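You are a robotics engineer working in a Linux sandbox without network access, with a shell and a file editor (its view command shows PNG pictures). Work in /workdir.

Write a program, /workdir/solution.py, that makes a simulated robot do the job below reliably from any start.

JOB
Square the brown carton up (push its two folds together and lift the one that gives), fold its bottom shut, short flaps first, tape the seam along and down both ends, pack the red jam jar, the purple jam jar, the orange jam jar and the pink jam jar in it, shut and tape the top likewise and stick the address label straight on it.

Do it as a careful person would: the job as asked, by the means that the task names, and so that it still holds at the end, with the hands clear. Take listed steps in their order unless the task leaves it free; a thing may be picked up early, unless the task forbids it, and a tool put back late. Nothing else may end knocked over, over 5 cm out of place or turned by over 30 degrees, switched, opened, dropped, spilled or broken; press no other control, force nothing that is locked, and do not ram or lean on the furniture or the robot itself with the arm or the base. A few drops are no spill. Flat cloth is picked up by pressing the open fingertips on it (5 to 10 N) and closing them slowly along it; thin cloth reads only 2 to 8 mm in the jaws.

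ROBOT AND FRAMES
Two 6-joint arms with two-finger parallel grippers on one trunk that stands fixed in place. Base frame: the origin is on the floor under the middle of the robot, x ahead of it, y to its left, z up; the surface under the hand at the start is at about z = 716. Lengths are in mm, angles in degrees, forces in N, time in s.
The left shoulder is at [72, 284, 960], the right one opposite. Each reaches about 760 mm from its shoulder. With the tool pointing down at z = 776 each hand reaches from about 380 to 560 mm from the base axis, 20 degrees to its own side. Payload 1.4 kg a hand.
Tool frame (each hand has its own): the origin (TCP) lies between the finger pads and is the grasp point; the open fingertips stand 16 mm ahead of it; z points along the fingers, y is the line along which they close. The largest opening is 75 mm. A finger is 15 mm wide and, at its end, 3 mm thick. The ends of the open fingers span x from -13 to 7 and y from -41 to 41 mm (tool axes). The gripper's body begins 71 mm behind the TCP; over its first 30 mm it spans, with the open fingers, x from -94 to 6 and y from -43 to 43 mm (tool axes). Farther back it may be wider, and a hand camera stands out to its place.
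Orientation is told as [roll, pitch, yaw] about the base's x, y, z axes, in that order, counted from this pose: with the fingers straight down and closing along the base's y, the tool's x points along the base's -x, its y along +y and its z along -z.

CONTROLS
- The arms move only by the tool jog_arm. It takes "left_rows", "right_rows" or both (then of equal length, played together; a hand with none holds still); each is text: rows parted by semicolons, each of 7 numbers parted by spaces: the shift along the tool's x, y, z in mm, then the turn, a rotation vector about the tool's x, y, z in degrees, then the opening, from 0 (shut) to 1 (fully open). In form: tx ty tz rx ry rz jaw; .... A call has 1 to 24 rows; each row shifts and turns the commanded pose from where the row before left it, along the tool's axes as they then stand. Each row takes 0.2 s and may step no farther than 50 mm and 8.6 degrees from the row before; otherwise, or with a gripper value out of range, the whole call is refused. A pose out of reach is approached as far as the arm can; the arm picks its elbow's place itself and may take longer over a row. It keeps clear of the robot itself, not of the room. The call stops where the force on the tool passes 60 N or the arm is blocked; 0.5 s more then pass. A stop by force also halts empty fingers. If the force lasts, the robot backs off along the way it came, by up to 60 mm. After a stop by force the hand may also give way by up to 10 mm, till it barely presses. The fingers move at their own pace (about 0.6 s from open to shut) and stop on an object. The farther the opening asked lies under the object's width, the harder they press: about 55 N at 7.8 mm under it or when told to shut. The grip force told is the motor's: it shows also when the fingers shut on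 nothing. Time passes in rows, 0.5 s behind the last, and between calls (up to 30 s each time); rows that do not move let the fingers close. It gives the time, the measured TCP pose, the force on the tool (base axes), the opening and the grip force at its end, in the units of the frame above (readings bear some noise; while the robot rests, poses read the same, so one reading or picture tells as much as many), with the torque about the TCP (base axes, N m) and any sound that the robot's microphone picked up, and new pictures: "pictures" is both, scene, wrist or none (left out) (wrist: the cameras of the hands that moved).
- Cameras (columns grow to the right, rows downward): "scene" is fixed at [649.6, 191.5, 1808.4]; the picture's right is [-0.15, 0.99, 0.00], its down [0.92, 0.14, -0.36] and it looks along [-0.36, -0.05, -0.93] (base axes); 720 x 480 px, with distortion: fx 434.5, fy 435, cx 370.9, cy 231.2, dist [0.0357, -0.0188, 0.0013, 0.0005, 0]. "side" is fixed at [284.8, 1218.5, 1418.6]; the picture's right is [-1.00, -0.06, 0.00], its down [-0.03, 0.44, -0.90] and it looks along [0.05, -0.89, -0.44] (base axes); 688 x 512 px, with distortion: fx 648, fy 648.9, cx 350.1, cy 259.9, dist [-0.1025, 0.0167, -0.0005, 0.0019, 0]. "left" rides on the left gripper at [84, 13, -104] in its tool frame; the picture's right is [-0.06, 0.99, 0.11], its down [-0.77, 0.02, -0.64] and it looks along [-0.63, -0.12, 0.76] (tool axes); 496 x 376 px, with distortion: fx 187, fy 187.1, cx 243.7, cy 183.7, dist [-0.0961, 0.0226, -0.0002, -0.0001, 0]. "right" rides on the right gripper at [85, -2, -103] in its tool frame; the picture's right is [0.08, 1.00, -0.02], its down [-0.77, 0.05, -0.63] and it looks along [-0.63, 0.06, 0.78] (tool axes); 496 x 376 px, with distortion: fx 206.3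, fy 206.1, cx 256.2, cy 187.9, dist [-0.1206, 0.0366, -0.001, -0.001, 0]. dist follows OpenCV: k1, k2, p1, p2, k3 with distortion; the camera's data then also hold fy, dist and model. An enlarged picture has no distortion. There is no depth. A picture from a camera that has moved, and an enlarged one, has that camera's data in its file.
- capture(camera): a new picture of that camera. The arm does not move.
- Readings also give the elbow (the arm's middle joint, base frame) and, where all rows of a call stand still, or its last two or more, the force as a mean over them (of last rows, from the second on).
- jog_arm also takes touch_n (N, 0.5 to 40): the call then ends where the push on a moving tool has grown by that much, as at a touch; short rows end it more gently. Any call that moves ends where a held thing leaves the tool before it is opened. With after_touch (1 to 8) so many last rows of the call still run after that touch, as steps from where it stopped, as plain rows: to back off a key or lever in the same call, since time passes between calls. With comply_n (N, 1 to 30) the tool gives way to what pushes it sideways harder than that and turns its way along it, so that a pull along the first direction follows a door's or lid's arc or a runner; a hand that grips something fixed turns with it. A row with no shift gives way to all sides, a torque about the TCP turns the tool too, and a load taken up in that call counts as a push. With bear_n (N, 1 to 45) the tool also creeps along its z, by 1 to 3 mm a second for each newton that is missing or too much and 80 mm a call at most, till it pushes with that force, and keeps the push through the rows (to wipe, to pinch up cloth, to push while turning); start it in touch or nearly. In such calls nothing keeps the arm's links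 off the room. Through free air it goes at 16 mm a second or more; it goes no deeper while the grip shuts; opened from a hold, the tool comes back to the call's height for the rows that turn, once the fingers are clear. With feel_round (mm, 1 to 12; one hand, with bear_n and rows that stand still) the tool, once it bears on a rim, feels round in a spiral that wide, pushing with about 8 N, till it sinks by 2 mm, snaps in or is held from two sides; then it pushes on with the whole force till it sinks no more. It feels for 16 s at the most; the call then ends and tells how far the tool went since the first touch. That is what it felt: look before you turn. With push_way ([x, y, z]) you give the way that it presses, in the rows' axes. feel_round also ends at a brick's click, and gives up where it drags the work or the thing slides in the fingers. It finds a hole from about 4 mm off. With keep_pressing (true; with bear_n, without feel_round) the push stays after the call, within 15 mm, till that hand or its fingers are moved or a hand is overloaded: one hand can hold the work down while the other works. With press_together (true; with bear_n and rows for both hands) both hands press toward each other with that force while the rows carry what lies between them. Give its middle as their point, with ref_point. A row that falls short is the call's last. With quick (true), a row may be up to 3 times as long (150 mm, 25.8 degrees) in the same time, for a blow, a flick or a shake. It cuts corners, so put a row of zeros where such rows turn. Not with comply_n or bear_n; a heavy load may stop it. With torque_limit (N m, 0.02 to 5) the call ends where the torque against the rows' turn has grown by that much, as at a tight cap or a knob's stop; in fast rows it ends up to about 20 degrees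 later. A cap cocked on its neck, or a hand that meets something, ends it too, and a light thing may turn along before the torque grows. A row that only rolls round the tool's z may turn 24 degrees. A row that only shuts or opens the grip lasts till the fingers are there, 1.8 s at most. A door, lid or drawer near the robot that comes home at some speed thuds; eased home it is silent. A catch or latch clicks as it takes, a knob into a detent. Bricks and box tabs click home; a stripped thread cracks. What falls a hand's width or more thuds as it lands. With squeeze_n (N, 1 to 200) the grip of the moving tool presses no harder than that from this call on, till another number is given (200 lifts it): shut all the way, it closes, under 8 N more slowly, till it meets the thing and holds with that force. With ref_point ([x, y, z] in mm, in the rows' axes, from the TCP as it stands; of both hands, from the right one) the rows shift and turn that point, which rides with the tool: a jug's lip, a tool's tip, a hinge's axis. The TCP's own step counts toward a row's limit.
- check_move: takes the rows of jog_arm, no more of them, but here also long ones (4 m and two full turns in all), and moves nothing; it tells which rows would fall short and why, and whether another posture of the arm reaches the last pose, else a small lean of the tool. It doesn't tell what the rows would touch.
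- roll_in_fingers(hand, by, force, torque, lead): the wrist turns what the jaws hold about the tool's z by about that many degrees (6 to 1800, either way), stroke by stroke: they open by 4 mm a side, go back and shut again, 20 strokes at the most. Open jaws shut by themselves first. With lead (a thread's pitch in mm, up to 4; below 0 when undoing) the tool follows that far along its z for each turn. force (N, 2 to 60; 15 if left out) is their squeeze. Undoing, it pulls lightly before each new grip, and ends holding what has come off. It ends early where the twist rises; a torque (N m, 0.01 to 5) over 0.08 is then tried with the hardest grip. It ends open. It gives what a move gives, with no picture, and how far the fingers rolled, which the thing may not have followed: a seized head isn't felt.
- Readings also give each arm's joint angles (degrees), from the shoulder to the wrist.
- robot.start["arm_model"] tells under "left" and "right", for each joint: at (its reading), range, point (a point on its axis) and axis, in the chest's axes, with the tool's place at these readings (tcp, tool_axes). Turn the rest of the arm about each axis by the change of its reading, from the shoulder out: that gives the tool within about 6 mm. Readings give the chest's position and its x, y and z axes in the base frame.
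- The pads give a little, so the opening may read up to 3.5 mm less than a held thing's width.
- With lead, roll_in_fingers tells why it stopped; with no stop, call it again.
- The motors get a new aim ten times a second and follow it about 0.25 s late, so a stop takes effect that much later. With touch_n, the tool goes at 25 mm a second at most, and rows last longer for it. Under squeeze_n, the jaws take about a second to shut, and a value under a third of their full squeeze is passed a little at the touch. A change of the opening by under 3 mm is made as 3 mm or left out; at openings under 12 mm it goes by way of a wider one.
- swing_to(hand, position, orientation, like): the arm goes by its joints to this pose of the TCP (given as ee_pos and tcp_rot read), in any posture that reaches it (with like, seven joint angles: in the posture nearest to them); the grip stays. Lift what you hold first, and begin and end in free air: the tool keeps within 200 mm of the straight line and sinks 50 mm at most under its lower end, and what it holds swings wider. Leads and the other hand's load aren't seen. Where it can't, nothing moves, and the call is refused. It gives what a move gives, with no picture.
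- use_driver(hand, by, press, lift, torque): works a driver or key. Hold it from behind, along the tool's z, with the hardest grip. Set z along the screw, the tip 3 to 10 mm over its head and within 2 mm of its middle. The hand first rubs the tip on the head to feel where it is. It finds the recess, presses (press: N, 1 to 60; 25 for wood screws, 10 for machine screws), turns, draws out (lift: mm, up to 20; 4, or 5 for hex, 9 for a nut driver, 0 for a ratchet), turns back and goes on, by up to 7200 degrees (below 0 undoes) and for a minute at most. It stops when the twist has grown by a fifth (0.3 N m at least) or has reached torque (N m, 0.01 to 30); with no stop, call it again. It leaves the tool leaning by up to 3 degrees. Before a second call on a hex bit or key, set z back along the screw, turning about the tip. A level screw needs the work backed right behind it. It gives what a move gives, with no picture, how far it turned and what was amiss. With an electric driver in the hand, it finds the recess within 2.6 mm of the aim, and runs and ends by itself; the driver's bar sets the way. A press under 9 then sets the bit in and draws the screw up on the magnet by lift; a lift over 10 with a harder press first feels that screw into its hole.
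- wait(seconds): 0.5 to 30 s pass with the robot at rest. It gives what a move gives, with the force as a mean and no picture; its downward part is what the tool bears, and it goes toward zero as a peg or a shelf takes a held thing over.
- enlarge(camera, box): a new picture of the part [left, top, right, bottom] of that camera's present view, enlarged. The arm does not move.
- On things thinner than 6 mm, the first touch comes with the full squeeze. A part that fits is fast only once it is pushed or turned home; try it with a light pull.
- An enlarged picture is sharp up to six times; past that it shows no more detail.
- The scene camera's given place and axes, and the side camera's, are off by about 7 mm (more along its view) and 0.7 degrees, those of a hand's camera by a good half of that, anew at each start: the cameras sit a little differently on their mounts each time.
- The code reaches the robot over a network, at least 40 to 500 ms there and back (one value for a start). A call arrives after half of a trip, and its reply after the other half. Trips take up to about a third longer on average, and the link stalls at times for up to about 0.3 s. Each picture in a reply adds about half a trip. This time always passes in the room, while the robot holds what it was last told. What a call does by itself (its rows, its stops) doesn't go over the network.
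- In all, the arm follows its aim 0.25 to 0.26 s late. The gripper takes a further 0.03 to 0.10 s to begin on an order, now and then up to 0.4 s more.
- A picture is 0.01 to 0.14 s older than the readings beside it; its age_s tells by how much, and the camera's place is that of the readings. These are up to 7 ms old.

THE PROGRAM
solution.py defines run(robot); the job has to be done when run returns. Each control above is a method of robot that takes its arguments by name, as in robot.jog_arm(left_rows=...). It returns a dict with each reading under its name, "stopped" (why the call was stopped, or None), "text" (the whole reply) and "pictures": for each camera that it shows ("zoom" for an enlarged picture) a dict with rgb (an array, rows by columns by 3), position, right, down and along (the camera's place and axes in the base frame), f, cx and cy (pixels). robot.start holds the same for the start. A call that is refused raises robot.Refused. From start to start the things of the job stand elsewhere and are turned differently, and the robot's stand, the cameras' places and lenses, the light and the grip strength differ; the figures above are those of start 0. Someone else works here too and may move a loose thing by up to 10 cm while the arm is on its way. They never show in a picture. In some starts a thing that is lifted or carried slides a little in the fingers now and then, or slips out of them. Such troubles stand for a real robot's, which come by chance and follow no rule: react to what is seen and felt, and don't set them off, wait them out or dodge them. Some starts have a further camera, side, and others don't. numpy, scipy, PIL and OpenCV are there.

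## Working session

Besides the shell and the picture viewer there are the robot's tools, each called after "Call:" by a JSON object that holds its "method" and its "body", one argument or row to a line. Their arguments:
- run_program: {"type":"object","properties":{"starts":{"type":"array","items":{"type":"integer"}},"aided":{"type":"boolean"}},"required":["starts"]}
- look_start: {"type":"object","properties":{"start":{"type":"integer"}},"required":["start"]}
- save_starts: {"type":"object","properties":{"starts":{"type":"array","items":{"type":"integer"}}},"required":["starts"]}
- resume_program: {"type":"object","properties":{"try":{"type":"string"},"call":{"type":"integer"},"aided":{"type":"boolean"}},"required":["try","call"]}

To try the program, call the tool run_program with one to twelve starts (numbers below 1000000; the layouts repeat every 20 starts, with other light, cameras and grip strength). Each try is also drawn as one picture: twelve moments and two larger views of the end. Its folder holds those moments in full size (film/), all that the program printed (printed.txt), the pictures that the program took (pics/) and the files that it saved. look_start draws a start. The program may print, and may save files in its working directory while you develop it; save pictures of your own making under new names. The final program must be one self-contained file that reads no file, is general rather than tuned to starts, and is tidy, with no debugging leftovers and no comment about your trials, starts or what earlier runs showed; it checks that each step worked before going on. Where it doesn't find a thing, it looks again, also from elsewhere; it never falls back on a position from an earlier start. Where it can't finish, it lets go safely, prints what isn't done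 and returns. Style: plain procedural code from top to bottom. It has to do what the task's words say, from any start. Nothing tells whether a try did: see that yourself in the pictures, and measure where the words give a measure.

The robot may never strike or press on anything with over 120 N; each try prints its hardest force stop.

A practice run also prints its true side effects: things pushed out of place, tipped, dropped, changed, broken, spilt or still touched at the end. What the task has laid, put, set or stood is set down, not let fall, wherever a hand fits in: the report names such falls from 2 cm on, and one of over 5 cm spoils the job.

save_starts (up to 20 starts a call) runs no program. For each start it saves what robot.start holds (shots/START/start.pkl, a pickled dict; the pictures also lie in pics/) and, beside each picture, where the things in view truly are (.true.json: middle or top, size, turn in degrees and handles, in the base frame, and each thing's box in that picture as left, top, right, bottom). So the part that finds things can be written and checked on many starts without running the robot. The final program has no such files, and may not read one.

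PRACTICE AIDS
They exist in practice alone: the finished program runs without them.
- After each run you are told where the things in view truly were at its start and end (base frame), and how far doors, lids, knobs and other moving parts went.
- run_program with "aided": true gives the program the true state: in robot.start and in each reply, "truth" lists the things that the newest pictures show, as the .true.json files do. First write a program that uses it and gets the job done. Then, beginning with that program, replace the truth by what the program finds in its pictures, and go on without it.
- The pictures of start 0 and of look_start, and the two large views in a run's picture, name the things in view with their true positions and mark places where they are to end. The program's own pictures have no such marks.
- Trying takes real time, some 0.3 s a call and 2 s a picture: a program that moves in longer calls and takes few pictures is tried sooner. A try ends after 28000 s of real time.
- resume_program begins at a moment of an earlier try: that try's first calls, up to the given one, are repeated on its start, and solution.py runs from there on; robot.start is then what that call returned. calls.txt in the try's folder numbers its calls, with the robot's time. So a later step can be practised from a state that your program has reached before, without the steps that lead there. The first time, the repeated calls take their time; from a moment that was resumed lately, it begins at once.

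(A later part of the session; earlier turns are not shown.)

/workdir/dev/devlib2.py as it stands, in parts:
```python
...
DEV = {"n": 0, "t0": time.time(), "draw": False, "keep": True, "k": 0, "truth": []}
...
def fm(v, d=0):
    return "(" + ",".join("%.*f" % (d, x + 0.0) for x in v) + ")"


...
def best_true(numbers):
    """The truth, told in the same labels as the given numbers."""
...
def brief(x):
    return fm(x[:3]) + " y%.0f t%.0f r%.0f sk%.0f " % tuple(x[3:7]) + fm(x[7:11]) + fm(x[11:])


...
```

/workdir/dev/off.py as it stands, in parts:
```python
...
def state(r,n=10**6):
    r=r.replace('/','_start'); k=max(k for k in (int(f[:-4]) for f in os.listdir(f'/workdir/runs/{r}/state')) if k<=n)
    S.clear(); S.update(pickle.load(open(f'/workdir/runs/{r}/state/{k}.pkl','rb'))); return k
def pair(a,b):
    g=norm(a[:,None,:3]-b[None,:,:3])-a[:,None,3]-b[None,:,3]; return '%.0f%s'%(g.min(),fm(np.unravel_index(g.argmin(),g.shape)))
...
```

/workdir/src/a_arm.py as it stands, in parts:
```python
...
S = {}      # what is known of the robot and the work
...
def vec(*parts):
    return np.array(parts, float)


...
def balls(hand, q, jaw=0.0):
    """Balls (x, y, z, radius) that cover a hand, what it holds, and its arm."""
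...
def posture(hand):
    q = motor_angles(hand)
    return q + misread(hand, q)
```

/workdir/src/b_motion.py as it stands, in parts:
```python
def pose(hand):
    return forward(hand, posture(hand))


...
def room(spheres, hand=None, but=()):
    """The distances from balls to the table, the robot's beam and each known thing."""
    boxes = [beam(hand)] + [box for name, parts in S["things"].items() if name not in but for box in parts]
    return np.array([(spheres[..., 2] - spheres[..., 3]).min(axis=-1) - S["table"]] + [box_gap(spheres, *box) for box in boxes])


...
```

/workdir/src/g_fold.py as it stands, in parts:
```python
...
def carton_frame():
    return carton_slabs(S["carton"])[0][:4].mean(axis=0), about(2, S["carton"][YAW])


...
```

View /workdir/out/a.png

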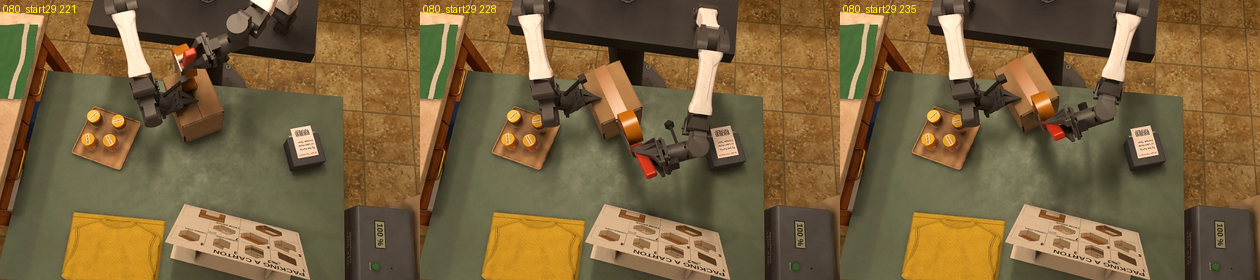

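```bash
cd /workdir && cat > /tmp/a.py <<'E'
exec(open('/workdir/dev/off.py').read())
for r,ns in (('080/29',(221,222,223,229)),('080/30',(235,237,242))):
  for n in ns:
    state(r,n); h='right'; o,A=carton_frame(); B=balls(h,posture(h)); p,R=pose(h)
    print(n,fm(posture(h)),fm(S['aim'][h][:6]-posture(h),1),S['reading']['right_ft_force'],S['reading']['left_ft_force'],'z',fm(R[:,2]@A,2),fm(room(B,h)),pair(B,balls('left',posture('left'))),'body corner',fm((p+R@vec(-94,0,-71)-o)@A))
for n in (221,228,235):
    v=pickle.load(open(glob.glob('/workdir/runs/080_start29/views/%d_*'%n)[0],'rb')); state('080/29',n); DEV['truths']=[v['truth']]; print(brief(best_true(S['carton'])))
    Image.fromarray(cv2.imdecode(v['rgb'],1)).crop((200,60,440,300)).resize((480,480),Image.LANCZOS).save('/tmp/i%d.png'%n)
M=Image.new('RGB',(960,480)); M.paste(Image.open('/tmp/i228.png'),(0,0)); M.paste(Image.open('/tmp/i235.png'),(480,0)); M.save('/workdir/out/a.png')
E
python3 /tmp/a.py
```

```text
221 (24,51,71,55,45,96) (0.1,5.8,3.5,0.1,10.4,-0.3) [-1.0, 0.2, 18.1] [-1.9, -0.9, 3.5] z (0.15,0.69,-0.71) (153,58,350,361,173,258,251,246,246,211,213,204,204,178,174,170,170,278,277,270,270,278,361,313,68,60,-6,72,124,110,78,122,2,-4,-9,17) -0(18,33) body corner (5,-118,50)
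222 (21,50,71,59,42,91) (0.1,-0.6,0.6,-0.3,-0.3,0.4) [1.4, 0.8, -0.3] [-1.2, -0.3, 2.4] z (0.15,0.72,-0.67) (162,59,374,385,171,244,237,233,233,200,202,194,194,168,164,160,160,265,260,256,256,287,359,311,88,74,4,73,146,126,91,129,23,14,3,23) 0(18,33) body corner (-4,-135,58)
223 (16,50,74,62,42,83) (-0.0,4.0,2.6,-2.0,11.4,0.5) [-0.3, 0.1, 12.0] [-1.5, -0.4, 2.2] z (0.14,0.72,-0.68) (148,59,406,418,142,204,198,193,193,163,169,159,159,131,128,122,122,223,218,215,214,305,345,308,117,89,5,77,158,136,93,121,44,20,3,16) 17(0,36) body corner (-24,-168,44)
229 (16,50,74,62,42,83) (0.1,3.8,2.9,-2.3,11.5,0.7) [-0.7, 0.6, 12.6] [4.0, 2.2, -3.7] z (0.14,0.72,-0.68) (148,59,407,419,142,203,198,192,192,162,168,158,158,131,127,121,121,222,217,213,213,305,344,308,118,88,5,78,159,136,93,122,45,19,3,16) 76(0,37) body corner (-24,-169,44)
235 (37,60,52,53,47,114) (0.0,6.5,4.5,3.1,9.5,-0.3) [0.0, -0.2, 18.0] [-2.0, -0.5, 2.5] z (0.12,0.69,-0.72) (153,52,349,357,180,231,223,223,232,237,226,224,223,177,165,165,166,286,280,281,282,238,336,170,67,60,-6,71,124,111,78,122,2,-3,-9,19) 4(18,33) body corner (6,-119,50)
237 (31,51,70,47,44,108) (0.0,4.7,3.5,2.6,10.7,0.2) [1.5, 0.1, 13.3] [-1.9, -0.6, 1.0] z (0.14,0.72,-0.68) (149,59,406,413,148,180,176,175,186,183,174,171,171,130,120,120,121,238,224,225,227,277,337,167,118,91,5,75,158,136,93,120,44,21,2,15) 16(0,36) body corner (-25,-169,45)
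242 (31,51,70,48,43,108) (0.1,4.6,3.7,2.4,10.8,0.3) [-0.4, -0.5, 12.7] [3.8, 3.5, -4.2] z (0.14,0.72,-0.68) (149,59,406,413,148,180,176,175,186,183,174,171,171,130,120,120,121,238,224,225,227,277,337,167,118,91,5,75,159,137,93,120,44,21,2,15) 98(0,37) body corner (-25,-169,45)
(362,80,834) y30 t90 r-0 sk90 (nan,-0,nan,nan)(90,90,90,90)
(349,69,834) y32 t90 r-0 sk90 (nan,nan,0,nan)(90,90,90,90)
(315,45,834) y38 t90 r0 sk90 (nan,nan,0,nan)(90,90,90,90)
```

View /workdir/out/a.png

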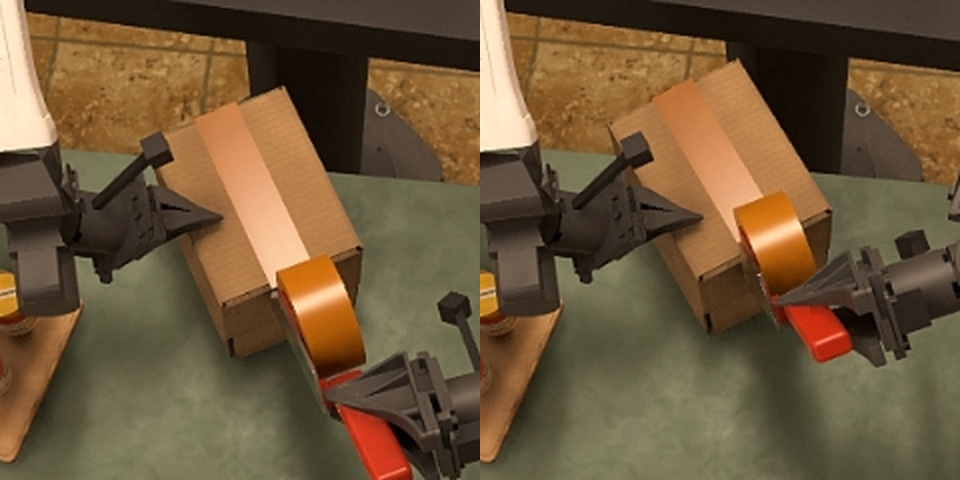

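```bash
cd /workdir && dev/rs 080/29 225 'fr=carton_frame()
def tell(tag):
    v=look(robot,"scene"); DEV["truths"]=[v["truth"]]; c=best_true(S["carton"]); m=carton_slabs(np.nan_to_num(c))[0][:4].mean(axis=0)
    log(tag,"carton",fm((m-fr[0])@fr[1]),"y%.0f"%c[3],"R",fm((fingertip("right")-fr[0])@fr[1]),fm(felt("right")@fr[1],1),fm(vec(*S["reading"]["right_ft_force"])@fr[1],1))
work(robot,fr,roller_hold(190,60,30))
tell("0")
for name,h in (("wedge",seam_holder(90,14,0,21)[0]),("tip",hold("right",vec(0,-55,51),lean(vec(.21,1,0),36,Y),0.0,-14*UP))):
    work(robot,fr,shifted([h],0*X),shifted([h],20*UP),shifted([h],0*X),[h]); tell(name)
    for f in (3,6,9,0,-3,-6,-9,0):
        work(robot,fr,[(*h[:4],h[4]+f*X,h[5])],step=8); tell(f)'
```

```text
(no output)
```

Call:
{"method": "resume_program", "body": {
  "try": "080_start29",
  "call": 225,
  "aided": true
}}

```text
start 29: the program ran to its end; ended at 502 s after 38 calls; force stops 0; side effects: jam carton back bottom is still touched; jam gun is still touched; picture: runs/082_start29/film.png
truly, at the start (base frame, mm): jam jar middle [501.0, -255.0, 749.0], turned 113.0 degrees; brown carton inside top [389.0, 76.0, 789.0], turned -81.0 degrees; jam jar middle [495.0, -349.0, 749.0], turned -33.0 degrees; jam jar middle [587.0, -347.0, 749.0], turned -159.0 degrees; jam jar middle [579.0, -269.0, 749.0], turned -139.0 degrees; address label middle [482.0, 434.0, 785.0], turned -71.0 degrees; brown carton left bottom flap middle [345.0, 94.0, 718.0], turned to 0.0 degrees (shut 90.0, open 0.0); brown carton front bottom flap middle [346.0, 69.0, 712.0], turned to 0.0 degrees (shut 90.0, open 0.0); brown carton left wall middle [427.0, 107.0, 718.0], turned to 2.0 degrees (shut 90.0, open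 0.0); brown carton back bottom flap middle [369.0, -79.0, 721.0], turned to 0.0 degrees (shut 90.0, open 0.0); brown carton left top flap middle [508.0, 120.0, 718.0], turned to 0.0 degrees (shut 90.0, open 0.0); brown carton front top flap middle [516.0, 96.0, 712.0], turned to 0.0 degrees (shut 90.0, open 0.0); brown carton back wall middle [454.0, -66.0, 721.0], turned to 178.0 degrees (shut 90.0, open 0.0); brown carton right bottom flap middle [377.0, -104.0, 715.0], turned to -0.0 degrees (shut 90.0, open 0.0); brown carton right wall middle [458.0, -91.0, 715.0], turned to 2.0 degrees (shut 90.0, open 0.0); red tape gun middle [477.0, 273.0, 739.0], turned 7.0 degrees
truly, at the end (base frame, mm): brown carton middle [335.0, 63.0, 834.0], turned -148.0 degrees; jam jar middle [501.0, -255.0, 749.0], turned 113.0 degrees; brown carton inside top [376.0, -2.0, 876.0], turned -148.0 degrees; jam jar middle [495.0, -349.0, 749.0], turned -33.0 degrees; jam jar middle [587.0, -347.0, 749.0], turned -159.0 degrees; jam jar middle [579.0, -269.0, 749.0], turned -139.0 degrees; address label middle [482.0, 434.0, 785.0], turned -71.0 degrees; brown carton back bottom flap middle [397.0, -34.0, 882.0], turned to 90.2 degrees (shut 90.0, open 0.0); brown carton back wall middle [417.0, -67.0, 834.0], turned to 89.8 degrees (shut 90.0, open 0.0); red tape gun middle [638.0, 155.0, 1005.0], turned -148.0 degrees; brown carton left bottom flap middle [430.0, 32.0, 879.0], turned to 89.8 degrees (shut 90.0, open 0.0); brown carton right bottom flap middle [322.0, -35.0, 879.0], turned to 89.8 degrees (shut 90.0, open 0.0); brown carton front bottom flap middle [355.0, 31.0, 882.0], turned to 90.1 degrees (shut 90.0, open 0.0); brown carton left wall middle [462.0, 52.0,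 834.0], turned to 90.2 degrees (shut 90.0, open 0.0); brown carton right wall middle [290.0, -56.0, 834.0], turned to 90.2 degrees (shut 90.0, open 0.0); brown carton back top flap middle [417.0, -67.0, 748.0], turned to -0.5 degrees (shut 90.0, open 0.0)
truly, parts that move: brown carton left bottom flap turns from 90 (shut) to 0 (open) degrees: 0 at the start, -0.7 to 101.9 on the way, 89.8 at the end; brown carton front bottom flap turns from 90 (shut) to 0 (open) degrees: 0 at the start, -0.1 to 90.3 on the way, 90.1 at the end; brown carton left wall turns from 90 (shut) to 0 (open) degrees: 2 at the start, 2 to 135 on the way, 90.2 at the end; brown carton back bottom flap turns from 90 (shut) to 0 (open) degrees: 0 at the start, -67.4 to 90.3 on the way, 90.2 at the end; brown carton left top flap turns from 90 (shut) to 0 (open) degrees: 0 at the start, -0.2 to 0 on the way, -0.2 at the end; brown carton front top flap turns from 90 (shut) to 0 (open) degrees: 0 at the start, -1.5 to 5.3 on the way, 5.2 at the end; brown carton back wall turns from 90 (shut) to 0 (open) degrees: 178 at the start, 45 to 178 on the way, 89.8 at the end; brown carton right bottom flap turns from 90 (shut) to 0 (open) degrees: -0 at the start, -1.5 to 102.1 on the way, 89.8 at the end
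calls 263 real 841
```

```bash
cd /workdir && dev/l 082 0 29
```

```text
== 29
[227] 0 carton (0,1,-1) y30 R (2,-44,55) (1.1,1.0,-13.2) (-0.2,0.5,12.2)
[229] wedge carton (0,1,-1) y30 R (1,-43,54) (0.9,0.6,-13.1) (-0.9,1.5,13.9)
[231] 3 carton (0,1,-1) y30 R (12,-44,55) (0.9,-0.2,-12.3) (3.5,-1.0,12.1)
[233] 6 carton (0,1,-1) y30 R (23,-49,55) (1.1,-0.1,-11.5) (3.6,-0.9,9.9)
[235] 9 carton (0,1,-1) y30 R (35,-53,55) (0.6,-0.5,-10.4) (-0.7,-1.0,9.8)
[237] 0 carton (0,1,-1) y30 R (4,-44,54) (-0.1,0.6,-12.8) (1.0,0.3,13.4)
[239] -3 carton (0,1,-1) y30 R (-9,-41,54) (0.1,1.0,-14.0) (-0.4,0.7,14.3)
[241] -6 carton (0,1,-1) y30 R (-19,-37,54) (-0.3,0.7,-14.5) (0.4,-0.3,15.6)
[243] -9 carton (0,1,-1) y30 R (-26,-36,55) (-2.0,1.3,-14.6) (2.9,-1.4,15.9)
[245] 0 carton (0,1,-1) y30 R (-1,-43,55) (0.9,0.6,-13.8) (2.2,-0.9,14.0)
[247] tip carton (0,-4,-1) y31 R (0,-57,53) (0.7,0.9,-14.9) (1.2,-1.5,16.2)
[249] 3 carton (0,-4,-1) y31 R (1,-56,54) (3.3,0.7,-14.7) (-4.2,-1.2,14.5)
[251] 6 carton (16,-7,-1) y31 R (17,-58,54) (3.7,-0.1,-13.4) (-6.2,-0.1,13.0)
[253] 9 carton (36,-12,-1) y30 R (35,-63,54) (3.6,-0.6,-11.9) (-0.6,-0.1,12.0)
[255] 0 carton (25,-10,-1) y30 R (22,-62,54) (-3.5,0.2,-13.1) (1.3,1.3,12.2)
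[257] -3 carton (10,-7,-1) y31 R (8,-59,54) (-3.6,0.9,-14.2) (3.8,-0.6,15.2)
[259] -6 carton (-10,-2,-1) y31 R (-11,-54,53) (-3.5,1.5,-15.2) (3.7,-1.8,16.0)
[260]    >> heard: snap
[261] -9 carton (-32,3,-1) y32 R (-32,-49,54) (-3.5,1.5,-16.1) (4.7,-0.6,15.7)
[263] 0 carton (-29,3,-1) y32 R (-26,-49,54) (4.2,0.6,-16.3) (-2.8,-0.1,17.3)
```

```bash
cd /workdir && dev/rs 080/29 225 'fr=carton_frame()
work(robot,fr,roller_hold(190,60,30),roller_hold(190,100,30,y=100),roller_hold(20,150,60,y=260),step=25)
for name,x,jaw,angs in (("wedge",Y,0,(44,40,36,30)),("back",-X,0,(45,40,35,30,24,16)),("diag",-X-Y,0,(45,38,30)),("cam",-Y,0,(52,45,38,28)),("camopen",-Y,1,(38,28,15))):
    o=[]
    for a in angs:
        way=vec(.21,1,0); h=hold("right",vec(-10,-45,51),lean(way,a,about(2,-12)@x),float(jaw),-14*UP)
        work(robot,fr,shifted([h],30*UP),step=20); work(robot,fr,shifted([h],0*X),[h]); P=[]
        for f in (2.5,-2.5):
            work(robot,fr,[(*h[:4],h[4]+f*X,h[5])],step=8); P.append((fingertip("right")-fr[0])@fr[1])
        o.append("%d/%.0f: %.0f z%.1f"%(a,np.degrees(np.arccos(-pose("right")[1][2,2])),P[0][0]-P[1][0],P[0][2]))
        work(robot,fr,shifted([h],0*X),shifted([h],30*UP),step=20)
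    log(name,*o)'
```

```text
(no output)
```

Call:
{"method": "resume_program", "body": {
  "try": "080_start29",
  "call": 225,
  "aided": true
}}

```text
start 29: the program ran to its end; ended at 638 s after 101 calls; force stops 0; side effects: jam gun is still touched; picture: runs/083_start29/film.png
truly, at the start (base frame, mm): jam jar middle [501.0, -255.0, 749.0], turned 113.0 degrees; brown carton inside top [389.0, 76.0, 789.0], turned -81.0 degrees; jam jar middle [495.0, -349.0, 749.0], turned -33.0 degrees; jam jar middle [587.0, -347.0, 749.0], turned -159.0 degrees; jam jar middle [579.0, -269.0, 749.0], turned -139.0 degrees; address label middle [482.0, 434.0, 785.0], turned -71.0 degrees; brown carton left bottom flap middle [345.0, 94.0, 718.0], turned to 0.0 degrees (shut 90.0, open 0.0); brown carton front bottom flap middle [346.0, 69.0, 712.0], turned to 0.0 degrees (shut 90.0, open 0.0); brown carton left wall middle [427.0, 107.0, 718.0], turned to 2.0 degrees (shut 90.0, open 0.0); brown carton back bottom flap middle [369.0, -79.0, 721.0], turned to 0.0 degrees (shut 90.0, open 0.0); brown carton left top flap middle [508.0, 120.0, 718.0], turned to 0.0 degrees (shut 90.0, open 0.0); brown carton front top flap middle [516.0, 96.0, 712.0], turned to 0.0 degrees (shut 90.0, open 0.0); brown carton back wall middle [454.0, -66.0, 721.0], turned to 178.0 degrees (shut 90.0, open 0.0); brown carton right bottom flap middle [377.0, -104.0, 715.0], turned to -0.0 degrees (shut 90.0, open 0.0); brown carton right wall middle [458.0, -91.0, 715.0], turned to 2.0 degrees (shut 90.0, open 0.0); red tape gun middle [477.0, 273.0, 739.0], turned 7.0 degrees
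truly, at the end (base frame, mm): brown carton middle [361.0, 82.0, 834.0], turned -150.0 degrees; jam jar middle [501.0, -255.0, 749.0], turned 113.0 degrees; brown carton inside top [399.0, 15.0, 876.0], turned -150.0 degrees; jam jar middle [495.0, -349.0, 749.0], turned -33.0 degrees; jam jar middle [587.0, -347.0, 749.0], turned -159.0 degrees; jam jar middle [579.0, -269.0, 749.0], turned -139.0 degrees; address label middle [482.0, 434.0, 785.0], turned -71.0 degrees; brown carton back bottom flap middle [419.0, -18.0, 882.0], turned to 90.1 degrees (shut 90.0, open 0.0); red tape gun middle [308.0, 250.0, 1131.0], turned -151.0 degrees; brown carton right bottom flap middle [344.0, -16.0, 879.0], turned to 89.8 degrees (shut 90.0, open 0.0); brown carton back wall middle [437.0, -51.0, 834.0], turned to 89.8 degrees (shut 90.0, open 0.0); brown carton left bottom flap middle [455.0, 47.0, 879.0], turned to 89.7 degrees (shut 90.0, open 0.0); brown carton front bottom flap middle [380.0, 49.0, 882.0], turned to 89.9 degrees (shut 90.0, open 0.0); brown carton right wall middle [311.0, -35.0, 834.0], turned to 90.2 degrees (shut 90.0, open 0.0); brown carton left wall middle [488.0, 66.0, 834.0], turned to 90.2 degrees (shut 90.0, open 0.0); brown carton back top flap middle [438.0, -52.0, 748.0], turned to -0.9 degrees (shut 90.0, open 0.0)
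truly, parts that move: brown carton left bottom flap turns from 90 (shut) to 0 (open) degrees: 0 at the start, 0 to 89.9 on the way, 89.7 at the end; brown carton front bottom flap turns from 90 (shut) to 0 (open) degrees: 0 at the start, 0 to 90.2 on the way, 89.9 at the end; brown carton left wall turns from 90 (shut) to 0 (open) degrees: 2 at the start, 2 to 90.2 on the way, 90.2 at the end; brown carton back bottom flap turns from 90 (shut) to 0 (open) degrees: 0 at the start, 0 to 90.2 on the way, 90.1 at the end; brown carton left top flap turns from 90 (shut) to 0 (open) degrees: 0 at the start, 0 to 0 on the way, 0 at the end; brown carton front top flap turns from 90 (shut) to 0 (open) degrees: 0 at the start, 0 to 0 on the way, 0 at the end; brown carton back wall turns from 90 (shut) to 0 (open) degrees: 178 at the start, 89.8 to 178 on the way, 89.8 at the end; brown carton right bottom flap turns from 90 (shut) to 0 (open) degrees: -0 at the start, -0 to 89.9 on the way, 89.8 at the end
calls 326 real 422
```

```bash
cd /workdir && dev/l 083 0 29
```

```text
== 29
[226]    >> heard: snap
[246] wedge 44/44: 1 z54.2 40/40: 2 z54.3 36/36: 2 z53.6 30/30: 2 z53.5
[276] back 45/45: 1 z50.9 40/39: 2 z51.0 35/35: 1 z50.8 30/30: 2 z50.8 24/24: 2 z51.1 16/16: 2 z51.7
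[291] diag 45/45: 1 z53.2 38/38: 2 z53.2 30/30: 2 z53.4
[311] cam 52/52: 32 z54.9 45/45: 35 z54.8 38/38: 3 z54.9 28/27: 3 z54.0
[326] camopen 38/38: 3 z54.7 28/27: 4 z54.3 15/14: 3 z53.3
```

```bash
cd /workdir && ls && wc -l src/* && cat src/a_arm.py src/b_motion.py
```

```text
__pycache__
dev
mk
out
pics
runs
shots
solution.py
src
start0
v
  195 src/a_arm.py
  274 src/b_motion.py
  424 src/c_vision.py
  154 src/d_survey.py
  137 src/e_plan.py
  160 src/f_square.py
  220 src/g_fold.py
  181 src/h_tape.py
   98 src/i_pack.py
  107 src/j_label.py
   90 src/k_job.py
 2040 total
"""Squares up a carton, tapes its bottom, packs four jam jars, tapes its top and sticks the label on."""
import itertools
import math
import re

import cv2
import numpy as np
from scipy.optimize import least_squares
from scipy.spatial.transform import Rotation

HANDS = ("left", "right")
X, Y, UP = np.eye(3)
S = {}      # what is known of the robot and the work


class Trouble(Exception):
    """A step that could not be done."""


# ---------------------------------------------------------------- geometry

def vec(*parts):
    return np.array(parts, float)


def norm(v):
    return np.linalg.norm(v, axis=-1)


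def unit(v):
    return v / np.maximum(norm(v), 1e-9)[..., None]


def sin(angle):
    return np.sin(np.radians(angle))


def cos(angle):
    return np.cos(np.radians(angle))


def atan(y, x):
    return np.degrees(np.arctan2(y, x))


def wrap(angle, period=360.0):
    return (angle + period / 2) % period - period / 2


def rotvec(R):
    return np.degrees(cv2.Rodrigues(R)[0].ravel())


def from_rotvec(v):
    return cv2.Rodrigues(np.radians(v))[0]


def turn(axis, angle):
    return from_rotvec(unit(axis) * angle)


def about(k, angles):
    """Rotations about the k-th axis, one for each angle."""
    R = np.zeros(np.shape(angles) + (3, 3))
    i, j, c, s = (k + 1) % 3, (k + 2) % 3, cos(angles), sin(angles)
    R[..., k, k], R[..., i, i], R[..., j, j], R[..., j, i], R[..., i, j] = 1, c, c, s, -s
    return R


def axes(z, x):
    """Tool axes with the fingers along z and the tool's x nearest to the given way."""
    z = unit(z)
    x = unit(x - z * (x @ z))
    return np.column_stack([x, np.cross(z, x), z])


def lean(way, angle, x):
    """Tool axes with the fingers turned by an angle from straight down toward a level way."""
    return axes(unit(way) * sin(angle) - UP * cos(angle), x)


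def box_gap(spheres, middle, A, half):
    """The least distance from balls (x, y, z, radius) to a box."""
    d = np.abs((spheres[..., :3] - middle) @ A) - half
    return (norm(np.maximum(d, 0)) + np.minimum(d.max(axis=-1), 0) - spheres[..., 3]).min(axis=-1)


def balls_gap(one, other):
    one, other = one[..., :, None, :], other[..., None, :, :]
    return (norm(one[..., :3] - other[..., :3]) - one[..., 3] - other[..., 3]).min(axis=(-1, -2))


# ---------------------------------------------------------------- the arms

DOWN_POSE = np.diag([-1.0, 1.0, -1.0])
BASE = {"left": vec(60, 300, 960), "right": vec(60, -300, 960)}
LOWEST, HIGHEST = vec(-140, -88, 16, -88, 2, -118), vec(140, 118, 175, 88, 178, 118)
SPRINGS = vec(80, 80, 80, 10, 10, 10)       # N m for a radian that a joint gives
FINGERTIP = vec(0, 0, 16)
BEAM = (vec(30, 0, 862), vec(140, 410, 32))
EMPTY = (np.zeros((0, 4)), 0 * UP, FINGERTIP)       # a hand's load: its balls, the force that bears it, and where
HAND_BALLS = np.array([(0, 0, 4, 10), (-10, 0, -20, 18), (-16, 0, -46, 23), (-48, 0, -44, 22), (-78, 0, -56, 22),
                       (-12, 26, -75, 19), (-12, -26, -75, 19), (-76, 26, -75, 19), (-76, -26, -75, 19),
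                       (-44, 0, -105, 32), (-44, 0, -140, 31), (-44, 0, -172, 31),
                       (25, 0, -118, 10), (55, 0, -118, 10), (91, 0, -116, 22)], float)


def other(hand):
    return HANDS[hand == "left"]


def joints(hand, p, R):
    """Joint angles for a tool pose; out of reach, the elbow is told beyond its limit."""
    origin, tilt = S["base"][hand]
    w = (p - 166.3 * R[..., 2] - 44 * R[..., 0] - origin) @ tilt
    swivel = atan(w[..., 1], w[..., 0])
    A = about(2, -swivel) @ tilt.T @ R
    pitch = atan(-A[..., 0, 2], -A[..., 2, 2])
    side = np.degrees(np.arcsin(np.clip(A[..., 1, 2], -1, 1)))
    B = DOWN_POSE @ about(0, -side) @ about(1, -pitch) @ A
    r, h = np.hypot(w[..., 0], w[..., 1]) - 20 + 74 * sin(pitch), w[..., 2] + 74 * cos(pitch)
    d = np.hypot(r, h)
    bend = np.degrees(np.arccos(np.clip((d * d - 264 ** 2 - 252.24 ** 2) / (2 * 264 * 252.24), -1, 1)))
    shoulder = atan(r, h) - atan(252.24 * sin(bend), 264 + 252.24 * cos(bend))
    elbow = bend + 13.76 - np.maximum(d - 516.24, 0) / 4
    return np.stack([swivel, shoulder, elbow, 180 + pitch - shoulder - elbow, 90 - side, atan(B[..., 1, 0], B[..., 0, 0])], axis=-1)


def links(hand, q):
    """The elbow, the forearm's end, the wrist with its axes, and the tool's pose."""
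    origin, tilt = S["base"][hand]
    swivel = tilt @ about(2, q[..., 0])
    elbow = origin + 20 * swivel[..., 0] + 264 * (swivel @ about(1, q[..., 1]))[..., 2]
    knuckle = elbow + 252.24 * (swivel @ about(1, q[..., 1] + q[..., 2] - 13.76))[..., 2]
    A = swivel @ about(1, q[..., 1] + q[..., 2] + q[..., 3] - 180)
    wrist = knuckle - 74 * A[..., 2]
    R = A @ about(0, 90 - q[..., 4]) @ DOWN_POSE @ about(2, q[..., 5])
    return elbow, knuckle, wrist, A, wrist + 166.3 * R[..., 2] + 44 * R[..., 0], R


def forward(hand, q):
    return links(hand, q)[4:]


def margin(q):
    """Degrees left to the nearest joint limit."""
    return np.minimum(q - LOWEST, HIGHEST - q).min(axis=-1)


def balls(hand, q, jaw=0.0):
    """Balls (x, y, z, radius) that cover a hand, what it holds, and its arm."""
    elbow, knuckle, wrist, A, p, R = links(hand, q)
    spread = vec(0, 37 * jaw, 0, 0)
    local = np.vstack([HAND_BALLS[:4] + spread, HAND_BALLS[:4] - spread, HAND_BALLS[4:], S["load"][hand][0]])
    arm = [wrist + 62 * A[..., 0], wrist + 45 * A[..., 0] + 50 * A[..., 2]]
    arm += [knuckle + t * (elbow - knuckle) for t in np.linspace(0, 1, 6)] + [elbow + t * (BASE[hand] - elbow) for t in (0.2, 0.4, 0.6, 0.8)]
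    middles = np.concatenate([p[..., None, :] + local[:, :3] @ np.swapaxes(R, -1, -2), np.stack(arm, axis=-2)], axis=-2)
    radii = np.r_[local[:, 3], 36, 32, 40, 36, 36, 36, 42, 55, 42, 38, 38, 38]
    return np.concatenate([middles, np.broadcast_to(radii[:, None], middles.shape[:-1] + (1,))], axis=-1)


def jacobian(hand, q, at):
    """Metres for a radian that a point of the tool moves with each joint."""
    p, R = forward(hand, q[..., None, :] + 0.01 * np.eye(7, 6))
    point = p + R @ at
    return (point[..., :6, :] - point[..., 6:, :]) / 1000 / math.radians(0.01)


def give(hand, q, push, at):
    """By how much the soft joints give when a point of the tool pushes with a force."""
    return np.degrees(jacobian(hand, q, at) @ push / SPRINGS)


def misread(hand, q):
    """By how much the joints' true angles differ from the motors': an offset, and the play that the arm's weight takes up."""
    _, knuckle, wrist, A, p, R = links(hand, q)
    palm = p + R @ vec(-36, 0, -100)
    levers = [(np.cross(UP, palm - hinge) * axis).sum(axis=-1) for hinge, axis in ((knuckle, A[..., 1]), (wrist, -A[..., 0]), (wrist, R[..., 2]))]
    return S["offsets"][hand] + 0.25 * np.tanh(np.stack(levers, axis=-1) / vec(10, 12, 6)) @ np.eye(6)[3:]


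def rectified(hand, p, R):
    """A pose told by the robot, moved along with the arm's true base."""
    origin, tilt = S["base"][hand]
    return origin + tilt @ (p - BASE[hand]), tilt @ R


def motor_angles(hand):
    R = Rotation.from_euler("xyz", S["reading"][hand + "_tcp_rot"], degrees=True).as_matrix() @ DOWN_POSE
    return joints(hand, *rectified(hand, vec(*S["reading"][hand + "_ee_pos"]), R))


def posture(hand):
    q = motor_angles(hand)
    return q + misread(hand, q)


def pose(hand):
    return forward(hand, posture(hand))


def fingertip(hand, at=FINGERTIP):
    p, R = pose(hand)
    return p + R @ at


def opening(hand):
    return S["reading"][hand + "_finger_gap"]


def felt(hand, at=FINGERTIP):
    """The force with which a point of the tool pushes, from how far the joints give."""
    q = posture(hand)
    return np.linalg.lstsq(jacobian(hand, q, at) / SPRINGS[:, None], np.radians(S["aim"][hand][:6] - q), rcond=None)[0]


# ---------------------------------------------------------------- moving

def strides(hand, track, step, degrees):
    """How many rows each piece of a track of joint angles needs."""
    p, R = forward(hand, track[:, :6])
    turned = np.degrees(np.arccos(np.clip(((R[1:] * R[:-1]).sum(axis=(1, 2)) - 1) / 2, -1, 1)))
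    return np.maximum(norm(np.diff(p, axis=0)) / step, turned / degrees)


def between(track, places):
    return np.column_stack([np.interp(places, range(len(track)), column) for column in track.T])


def allowance(hand, q):
    """What to add to true joint angles to have the motors' aims."""
    return give(hand, q, *S["load"][hand][1:]) - misread(hand, q)


def play(robot, tracks, or_less=False, **options):
    """Plays tracks of true joint angles and openings."""
    for hand, track in tracks.items():
        track = np.vstack([S["aim"][hand], track])
        motors = np.clip(track[:, :6] + allowance(hand, track[:, :6]), LOWEST, HIGHEST)
        tracks[hand] = np.column_stack([np.vstack([S["sent"][hand], motors[1:]]), track])
    counts = np.ceil(np.max([strides(hand, track, 48, 8.3) for hand, track in tracks.items()], axis=0) + 1e-6)
    places = np.concatenate([i + np.arange(1, n + 1) / n for i, n in enumerate(counts)])
    check_tracks(tracks)  #DEV
    for part in np.array_split(places, math.ceil(len(places) / 24)):
        stop = send(robot, {hand: between(track, part) for hand, track in tracks.items()}, options)
        if stop and not or_less:
            raise Trouble(stop)
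        if stop:
            return


def send(robot, tracks, options):
    """Makes one call and keeps count of where the motors were sent. Tells why it stopped, if it did."""
    rows = {}
    for hand, track in tracks.items():
        p, R = forward(hand, np.vstack([S["sent"][hand], track[:, :6]]))
        steps = [(*(p[i + 1] - p[i]) @ R[i], *rotvec(R[i].T @ R[i + 1]), jaw) for i, jaw in enumerate(track[:, 12])]
        rows[hand + "_rows"] = ";".join(" ".join("%.4f" % number for number in step) for step in steps)
    S["reading"] = reply = robot.jog_arm(**rows, **options)
    S["heard"] += re.findall(r"\w+", reply.get("heard") or "")
    short = {hand: reply[key] for hand in HANDS for key in reply if key.startswith(hand + " hand out of reach")}
    stop = reply["stopped"] or " ".join(short.values())
    for hand, track in tracks.items():
        row = re.search(r"row (\d+)", stop)
        track = track[:max(int(row.group(1)), 1)] if row else track
        (a, b), (A, B) = forward(hand, np.vstack([S["sent"][hand], track[:, :6]])[-2:])
        S["sent"][hand], S["aim"][hand] = np.split(track[-1], [6])
        missing = re.search(r"short by ([\d.]+) mm and ([\d.]+)", short.get(hand, ""))
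        if missing:
            length, angle = map(float, missing.groups())
            S["sent"][hand] = joints(hand, b + unit(a - b) * length, B @ turn(rotvec(B.T @ A), angle))
        if "measured one" in stop:
            S["sent"][hand] = motor_angles(hand)
        if stop:
            take_aim(hand, track[-1, 12])
    after_call(reply)  #DEV
    return stop


def take_aim(hand, jaw):
    """Goes on from where the motors were last sent."""
    S["aim"][hand] = np.r_[S["sent"][hand] - allowance(hand, S["sent"][hand]), jaw]


def named(left, right):
    return {hand: part for hand, part in zip(HANDS, (left, right)) if part is not None}


def off_beam(hand, q, jaw):
    return box_gap(balls(hand, np.array([q, q + allowance(hand, q)]), jaw or 0.0), *beam(hand)).min(axis=0) / 2 - 1


def leaned_off(R, wanted):
    """Tool axes near R at which nothing that is wanted is below zero."""
    nudges = np.array([about(k, angle) for k, angle in ((0, 0.1), (1, 0.1), (2, 0.1), (2, 0))])
    for _ in range(40):
        lack = (np.minimum(wanted(nudges @ R), 0) ** 2).sum(axis=1)
        if lack[3] < 0.5:
            break
        R = turn(lack[3] - lack[:3], 1.0) @ R
    leaned(DEV["hand"], _)  #DEV
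    return R


def state_of(hand, way):
    """Joint angles and opening for a waypoint (position, axes, opening); an opening of None stays as it is."""
    def solved(R):
        return np.clip(joints(hand, way[0] + (way[1] - R) @ FINGERTIP, R), LOWEST - 4, HIGHEST + 4)

    DEV["hand"] = hand  #DEV
    return np.r_[solved(leaned_off(way[1], lambda R: off_beam(hand, solved(R), way[2])[:, None])), S["aim"][hand][6] if way[2] is None else way[2]]


def move(robot, left=None, right=None, step=15.0, degrees=6.0, **options):
    """Moves the hands together along straight lines through their waypoints."""
    ways = {hand: way if isinstance(way, list) else [way] for hand, way in named(left, right).items()}
    tracks = {hand: [S["aim"][hand]] for hand in ways}
    for i in range(max(map(len, ways.values()))):
        ends = {}
        for hand, way in ways.items():
            p, R, jaw = way[min(i, len(way) - 1)]
            ends[hand] = np.array([tracks[hand][-1], state_of(hand, (p, R, tracks[hand][-1][6] if jaw is None else jaw))])
        n = math.ceil(max(strides(hand, pair, step, degrees)[0] for hand, pair in ends.items()) + 1e-6)
        for hand, pair in ends.items():
            (a, b), (A, B) = forward(hand, pair[:, :6])
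            tracks[hand] += [state_of(hand, (a + (b - a) * k, A @ from_rotvec(rotvec(A.T @ B) * k), pair[1, 6])) for k in np.arange(1, n + 1) / n]
    play(robot, {hand: track[1:] for hand, track in tracks.items()}, **options)


def grip(robot, left=None, right=None, **options):
    play(robot, {hand: [np.r_[S["aim"][hand][:6], jaw]] for hand, jaw in named(left, right).items()}, **options)


def beam(hand):
    """A box round the robot's beam, both where it is and where an arm's control takes it to be."""
    shift = S["base"][hand][0] - BASE[hand] if hand else 0 * X
    return BEAM[0] + shift / 2, np.eye(3), BEAM[1] + np.abs(shift) / 2


def room(spheres, hand=None, but=()):
    """The distances from balls to the table, the robot's beam and each known thing."""
    boxes = [beam(hand)] + [box for name, parts in S["things"].items() if name not in but for box in parts]
    return np.array([(spheres[..., 2] - spheres[..., 3]).min(axis=-1) - S["table"]] + [box_gap(spheres, *box) for box in boxes])


def stays_clear(gaps, spheres, distance=22):
    """Whether a way keeps a good distance from everything, except near ends that lie closer."""
    gone = np.r_[0, np.cumsum(norm(np.diff(spheres[..., :3], axis=0)).max(axis=1))]
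    asked = np.minimum(np.minimum(gaps[..., :1] + gone / 8, gaps[..., -1:] + (gone[-1] - gone) / 8) - 3, distance)
    return (gaps >= asked).all()


def route(hand, start, goal, beside=None, distance=22):
    """Postures between which the arm can swing freely from start to goal, or None."""
    jaw = max(start[6], goal[6])

    def gaps(spheres):
        return room(spheres, hand) if beside is None else np.vstack([room(spheres, hand), balls_gap(spheres, beside) - 15])

    def free(a, b):
        spheres = balls(hand, np.linspace(a, b, 3 + int(np.abs(b - a).max() / 2))[:, :6], jaw)
        return stays_clear(gaps(spheres), spheres, distance)

    if free(start, goal):
        return np.array([start, goal])
    chance = np.random.default_rng(0)
    nodes = start + (goal - start) * chance.uniform(-0.3, 1.3, (500, 1)).clip(0, 1)
    nodes[:, :6] += chance.normal(size=(500, 6)) * chance.uniform(3, 35, (500, 1))
    p, R = forward(hand, np.array([start, goal])[:, :6])
    nodes[:8, :6] = np.vstack([joints(hand, p + UP * rise, R) for rise in (40, 80, 130, 200)])
    nodes[8:10, :6] = [(end[0], 10, 70, 60, 90, end[5]) for end in (start, goal)]
    kept = (margin(nodes[:, :6]) > 5) & (gaps(balls(hand, nodes[:, :6], jaw)).min(axis=0) > distance)
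    nodes, plain = np.vstack([start, goal, nodes[kept][:200]]), 2 + kept[:10].sum()
    length = norm((nodes[:, None] - nodes)[..., :6] * vec(1.5, 1.5, 1.2, 1, 1, 0.7)) + 10
    length[:plain, :plain] *= 0.6
    cost, paths, offers = {0: 0.0}, {0: [0]}, np.full(length.shape, np.inf)
    offers[0, 2:] = (length[0] + 1.5 * length[1])[2:]
    for _ in range(1200):
        i, j = np.unravel_index(offers.argmin(), offers.shape)
        if np.isinf(offers[i, j]):
            break
        offers[i, j] = np.inf
        if free(nodes[i], nodes[j]):
            cost[j], paths[j] = cost[i] + length[i, j], paths[i] + [j]
            if free(nodes[j], goal):
                return nodes[paths[j] + [1]]
            offers[j] = cost[j] + length[j] + 1.5 * length[1]
            offers[:, [1, *paths]] = np.inf
    return route(hand, start, goal, beside, distance - 12) if distance > 0 else None


def follow(robot, routes, step, **options):
    """Plays routes of equal length at an even pace."""
    spent = np.r_[0, np.cumsum(np.max([strides(h, r, step, 7.5) for h, r in routes.items()], axis=0) + 1e-6)]
    places = np.interp(np.linspace(0, spent[-1], 1 + math.ceil(spent[-1]))[1:], spent, range(len(spent)))
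    play(robot, {hand: between(track, places) for hand, track in routes.items()}, **options)


def evenly(postures):
    gone = np.r_[0, np.cumsum(norm(np.diff(postures, axis=0)) + 1e-6)]
    return between(postures, np.interp(np.linspace(0, gone[-1], 120), gone, range(len(gone))))


def swing(robot, left=None, right=None, step=42.0, **options):
    """Takes the hands through free air to a waypoint each, round all known things and each other."""
    goals = {hand: state_of(hand, way) for hand, way in named(left, right).items()}
    if len(goals) == 2:
        routes = {hand: route(hand, S["aim"][hand], goal) for hand, goal in goals.items()}
        if all(found is not None for found in routes.values()):
            routes = {hand: evenly(found) for hand, found in routes.items()}
            spheres = [balls(hand, track[:, :6], track[:, 6].max()) for hand, track in routes.items()]
            if stays_clear(balls_gap(*spheres) - 15, np.concatenate(spheres, axis=1)):
                return follow(robot, routes, step, **options)
    for order in (list(goals), list(goals)[::-1])[:len(goals)]:
        states, routes = dict(S["aim"]), {}
        for hand in order:
            still = states[other(hand)]
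            routes[hand] = route(hand, states[hand], goals[hand], balls(other(hand), still[:6], still[6]))
            states[hand] = goals[hand]
        if all(found is not None for found in routes.values()):
            for hand in order:
                follow(robot, {hand: evenly(routes[hand])}, step, **options)
            return
    raise Trouble("no free way for the arm")


SPARE = vec(5, 5, 14, 6, 12, 4)


def slack(q):
    """For each joint, the degrees left to its limits beyond what is kept spare."""
    return np.minimum(q - LOWEST - SPARE, HIGHEST - q - SPARE.clip(0, 8))


def tip(hand, point, R, jaw=None, push=0 * UP, at=FINGERTIP):
    """A waypoint that puts a point of the hand at a place, pushing with a force. The tool leans off R if the reach or the beam needs it."""
    def postures(R):
        q = joints(hand, point - R @ at, R)
        return q, q + give(hand, q, push, at)

    def wanted(R):
        q, asked = postures(R)
        return np.column_stack([slack(q), margin(asked + allowance(hand, asked)) - 2, off_beam(hand, asked, jaw) - 2])

    DEV["hand"] = hand  #DEV
    return (*forward(hand, postures(leaned_off(R, wanted))[1]), jaw)


def outward(hand, point):
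    """Tool axes that lean away from the arm's base, the more the farther off a point is."""
    way = (point - BASE[hand]) * (1, 1, 0)
    return lean(way, np.interp(norm(way), (400, 600), (0, 30)), -way)


def aside(hand, jaw=None):
    """A waypoint beside the robot, out of the cameras' way."""
    return (*forward(hand, vec(80 if hand == "left" else -80, 0, 90, 65, 90, 0)), jaw)


def wake(robot):
    S.update(reading=robot.start, heard=[], things={}, table=718.0, aim={}, taken={})
    S["base"] = {hand: (BASE[hand], np.eye(3)) for hand in HANDS}
    S["offsets"] = {hand: np.zeros(6) for hand in HANDS}
    S["mount"] = {camera: np.zeros(6) for camera in (*HANDS, "scene")}
    S["load"] = {hand: EMPTY for hand in HANDS}
    S["sent"] = {hand: motor_angles(hand) for hand in HANDS}
    S["tint"] = {}
    for hand in HANDS:
        take_aim(hand, min(opening(hand) / 75, 1.0))
```

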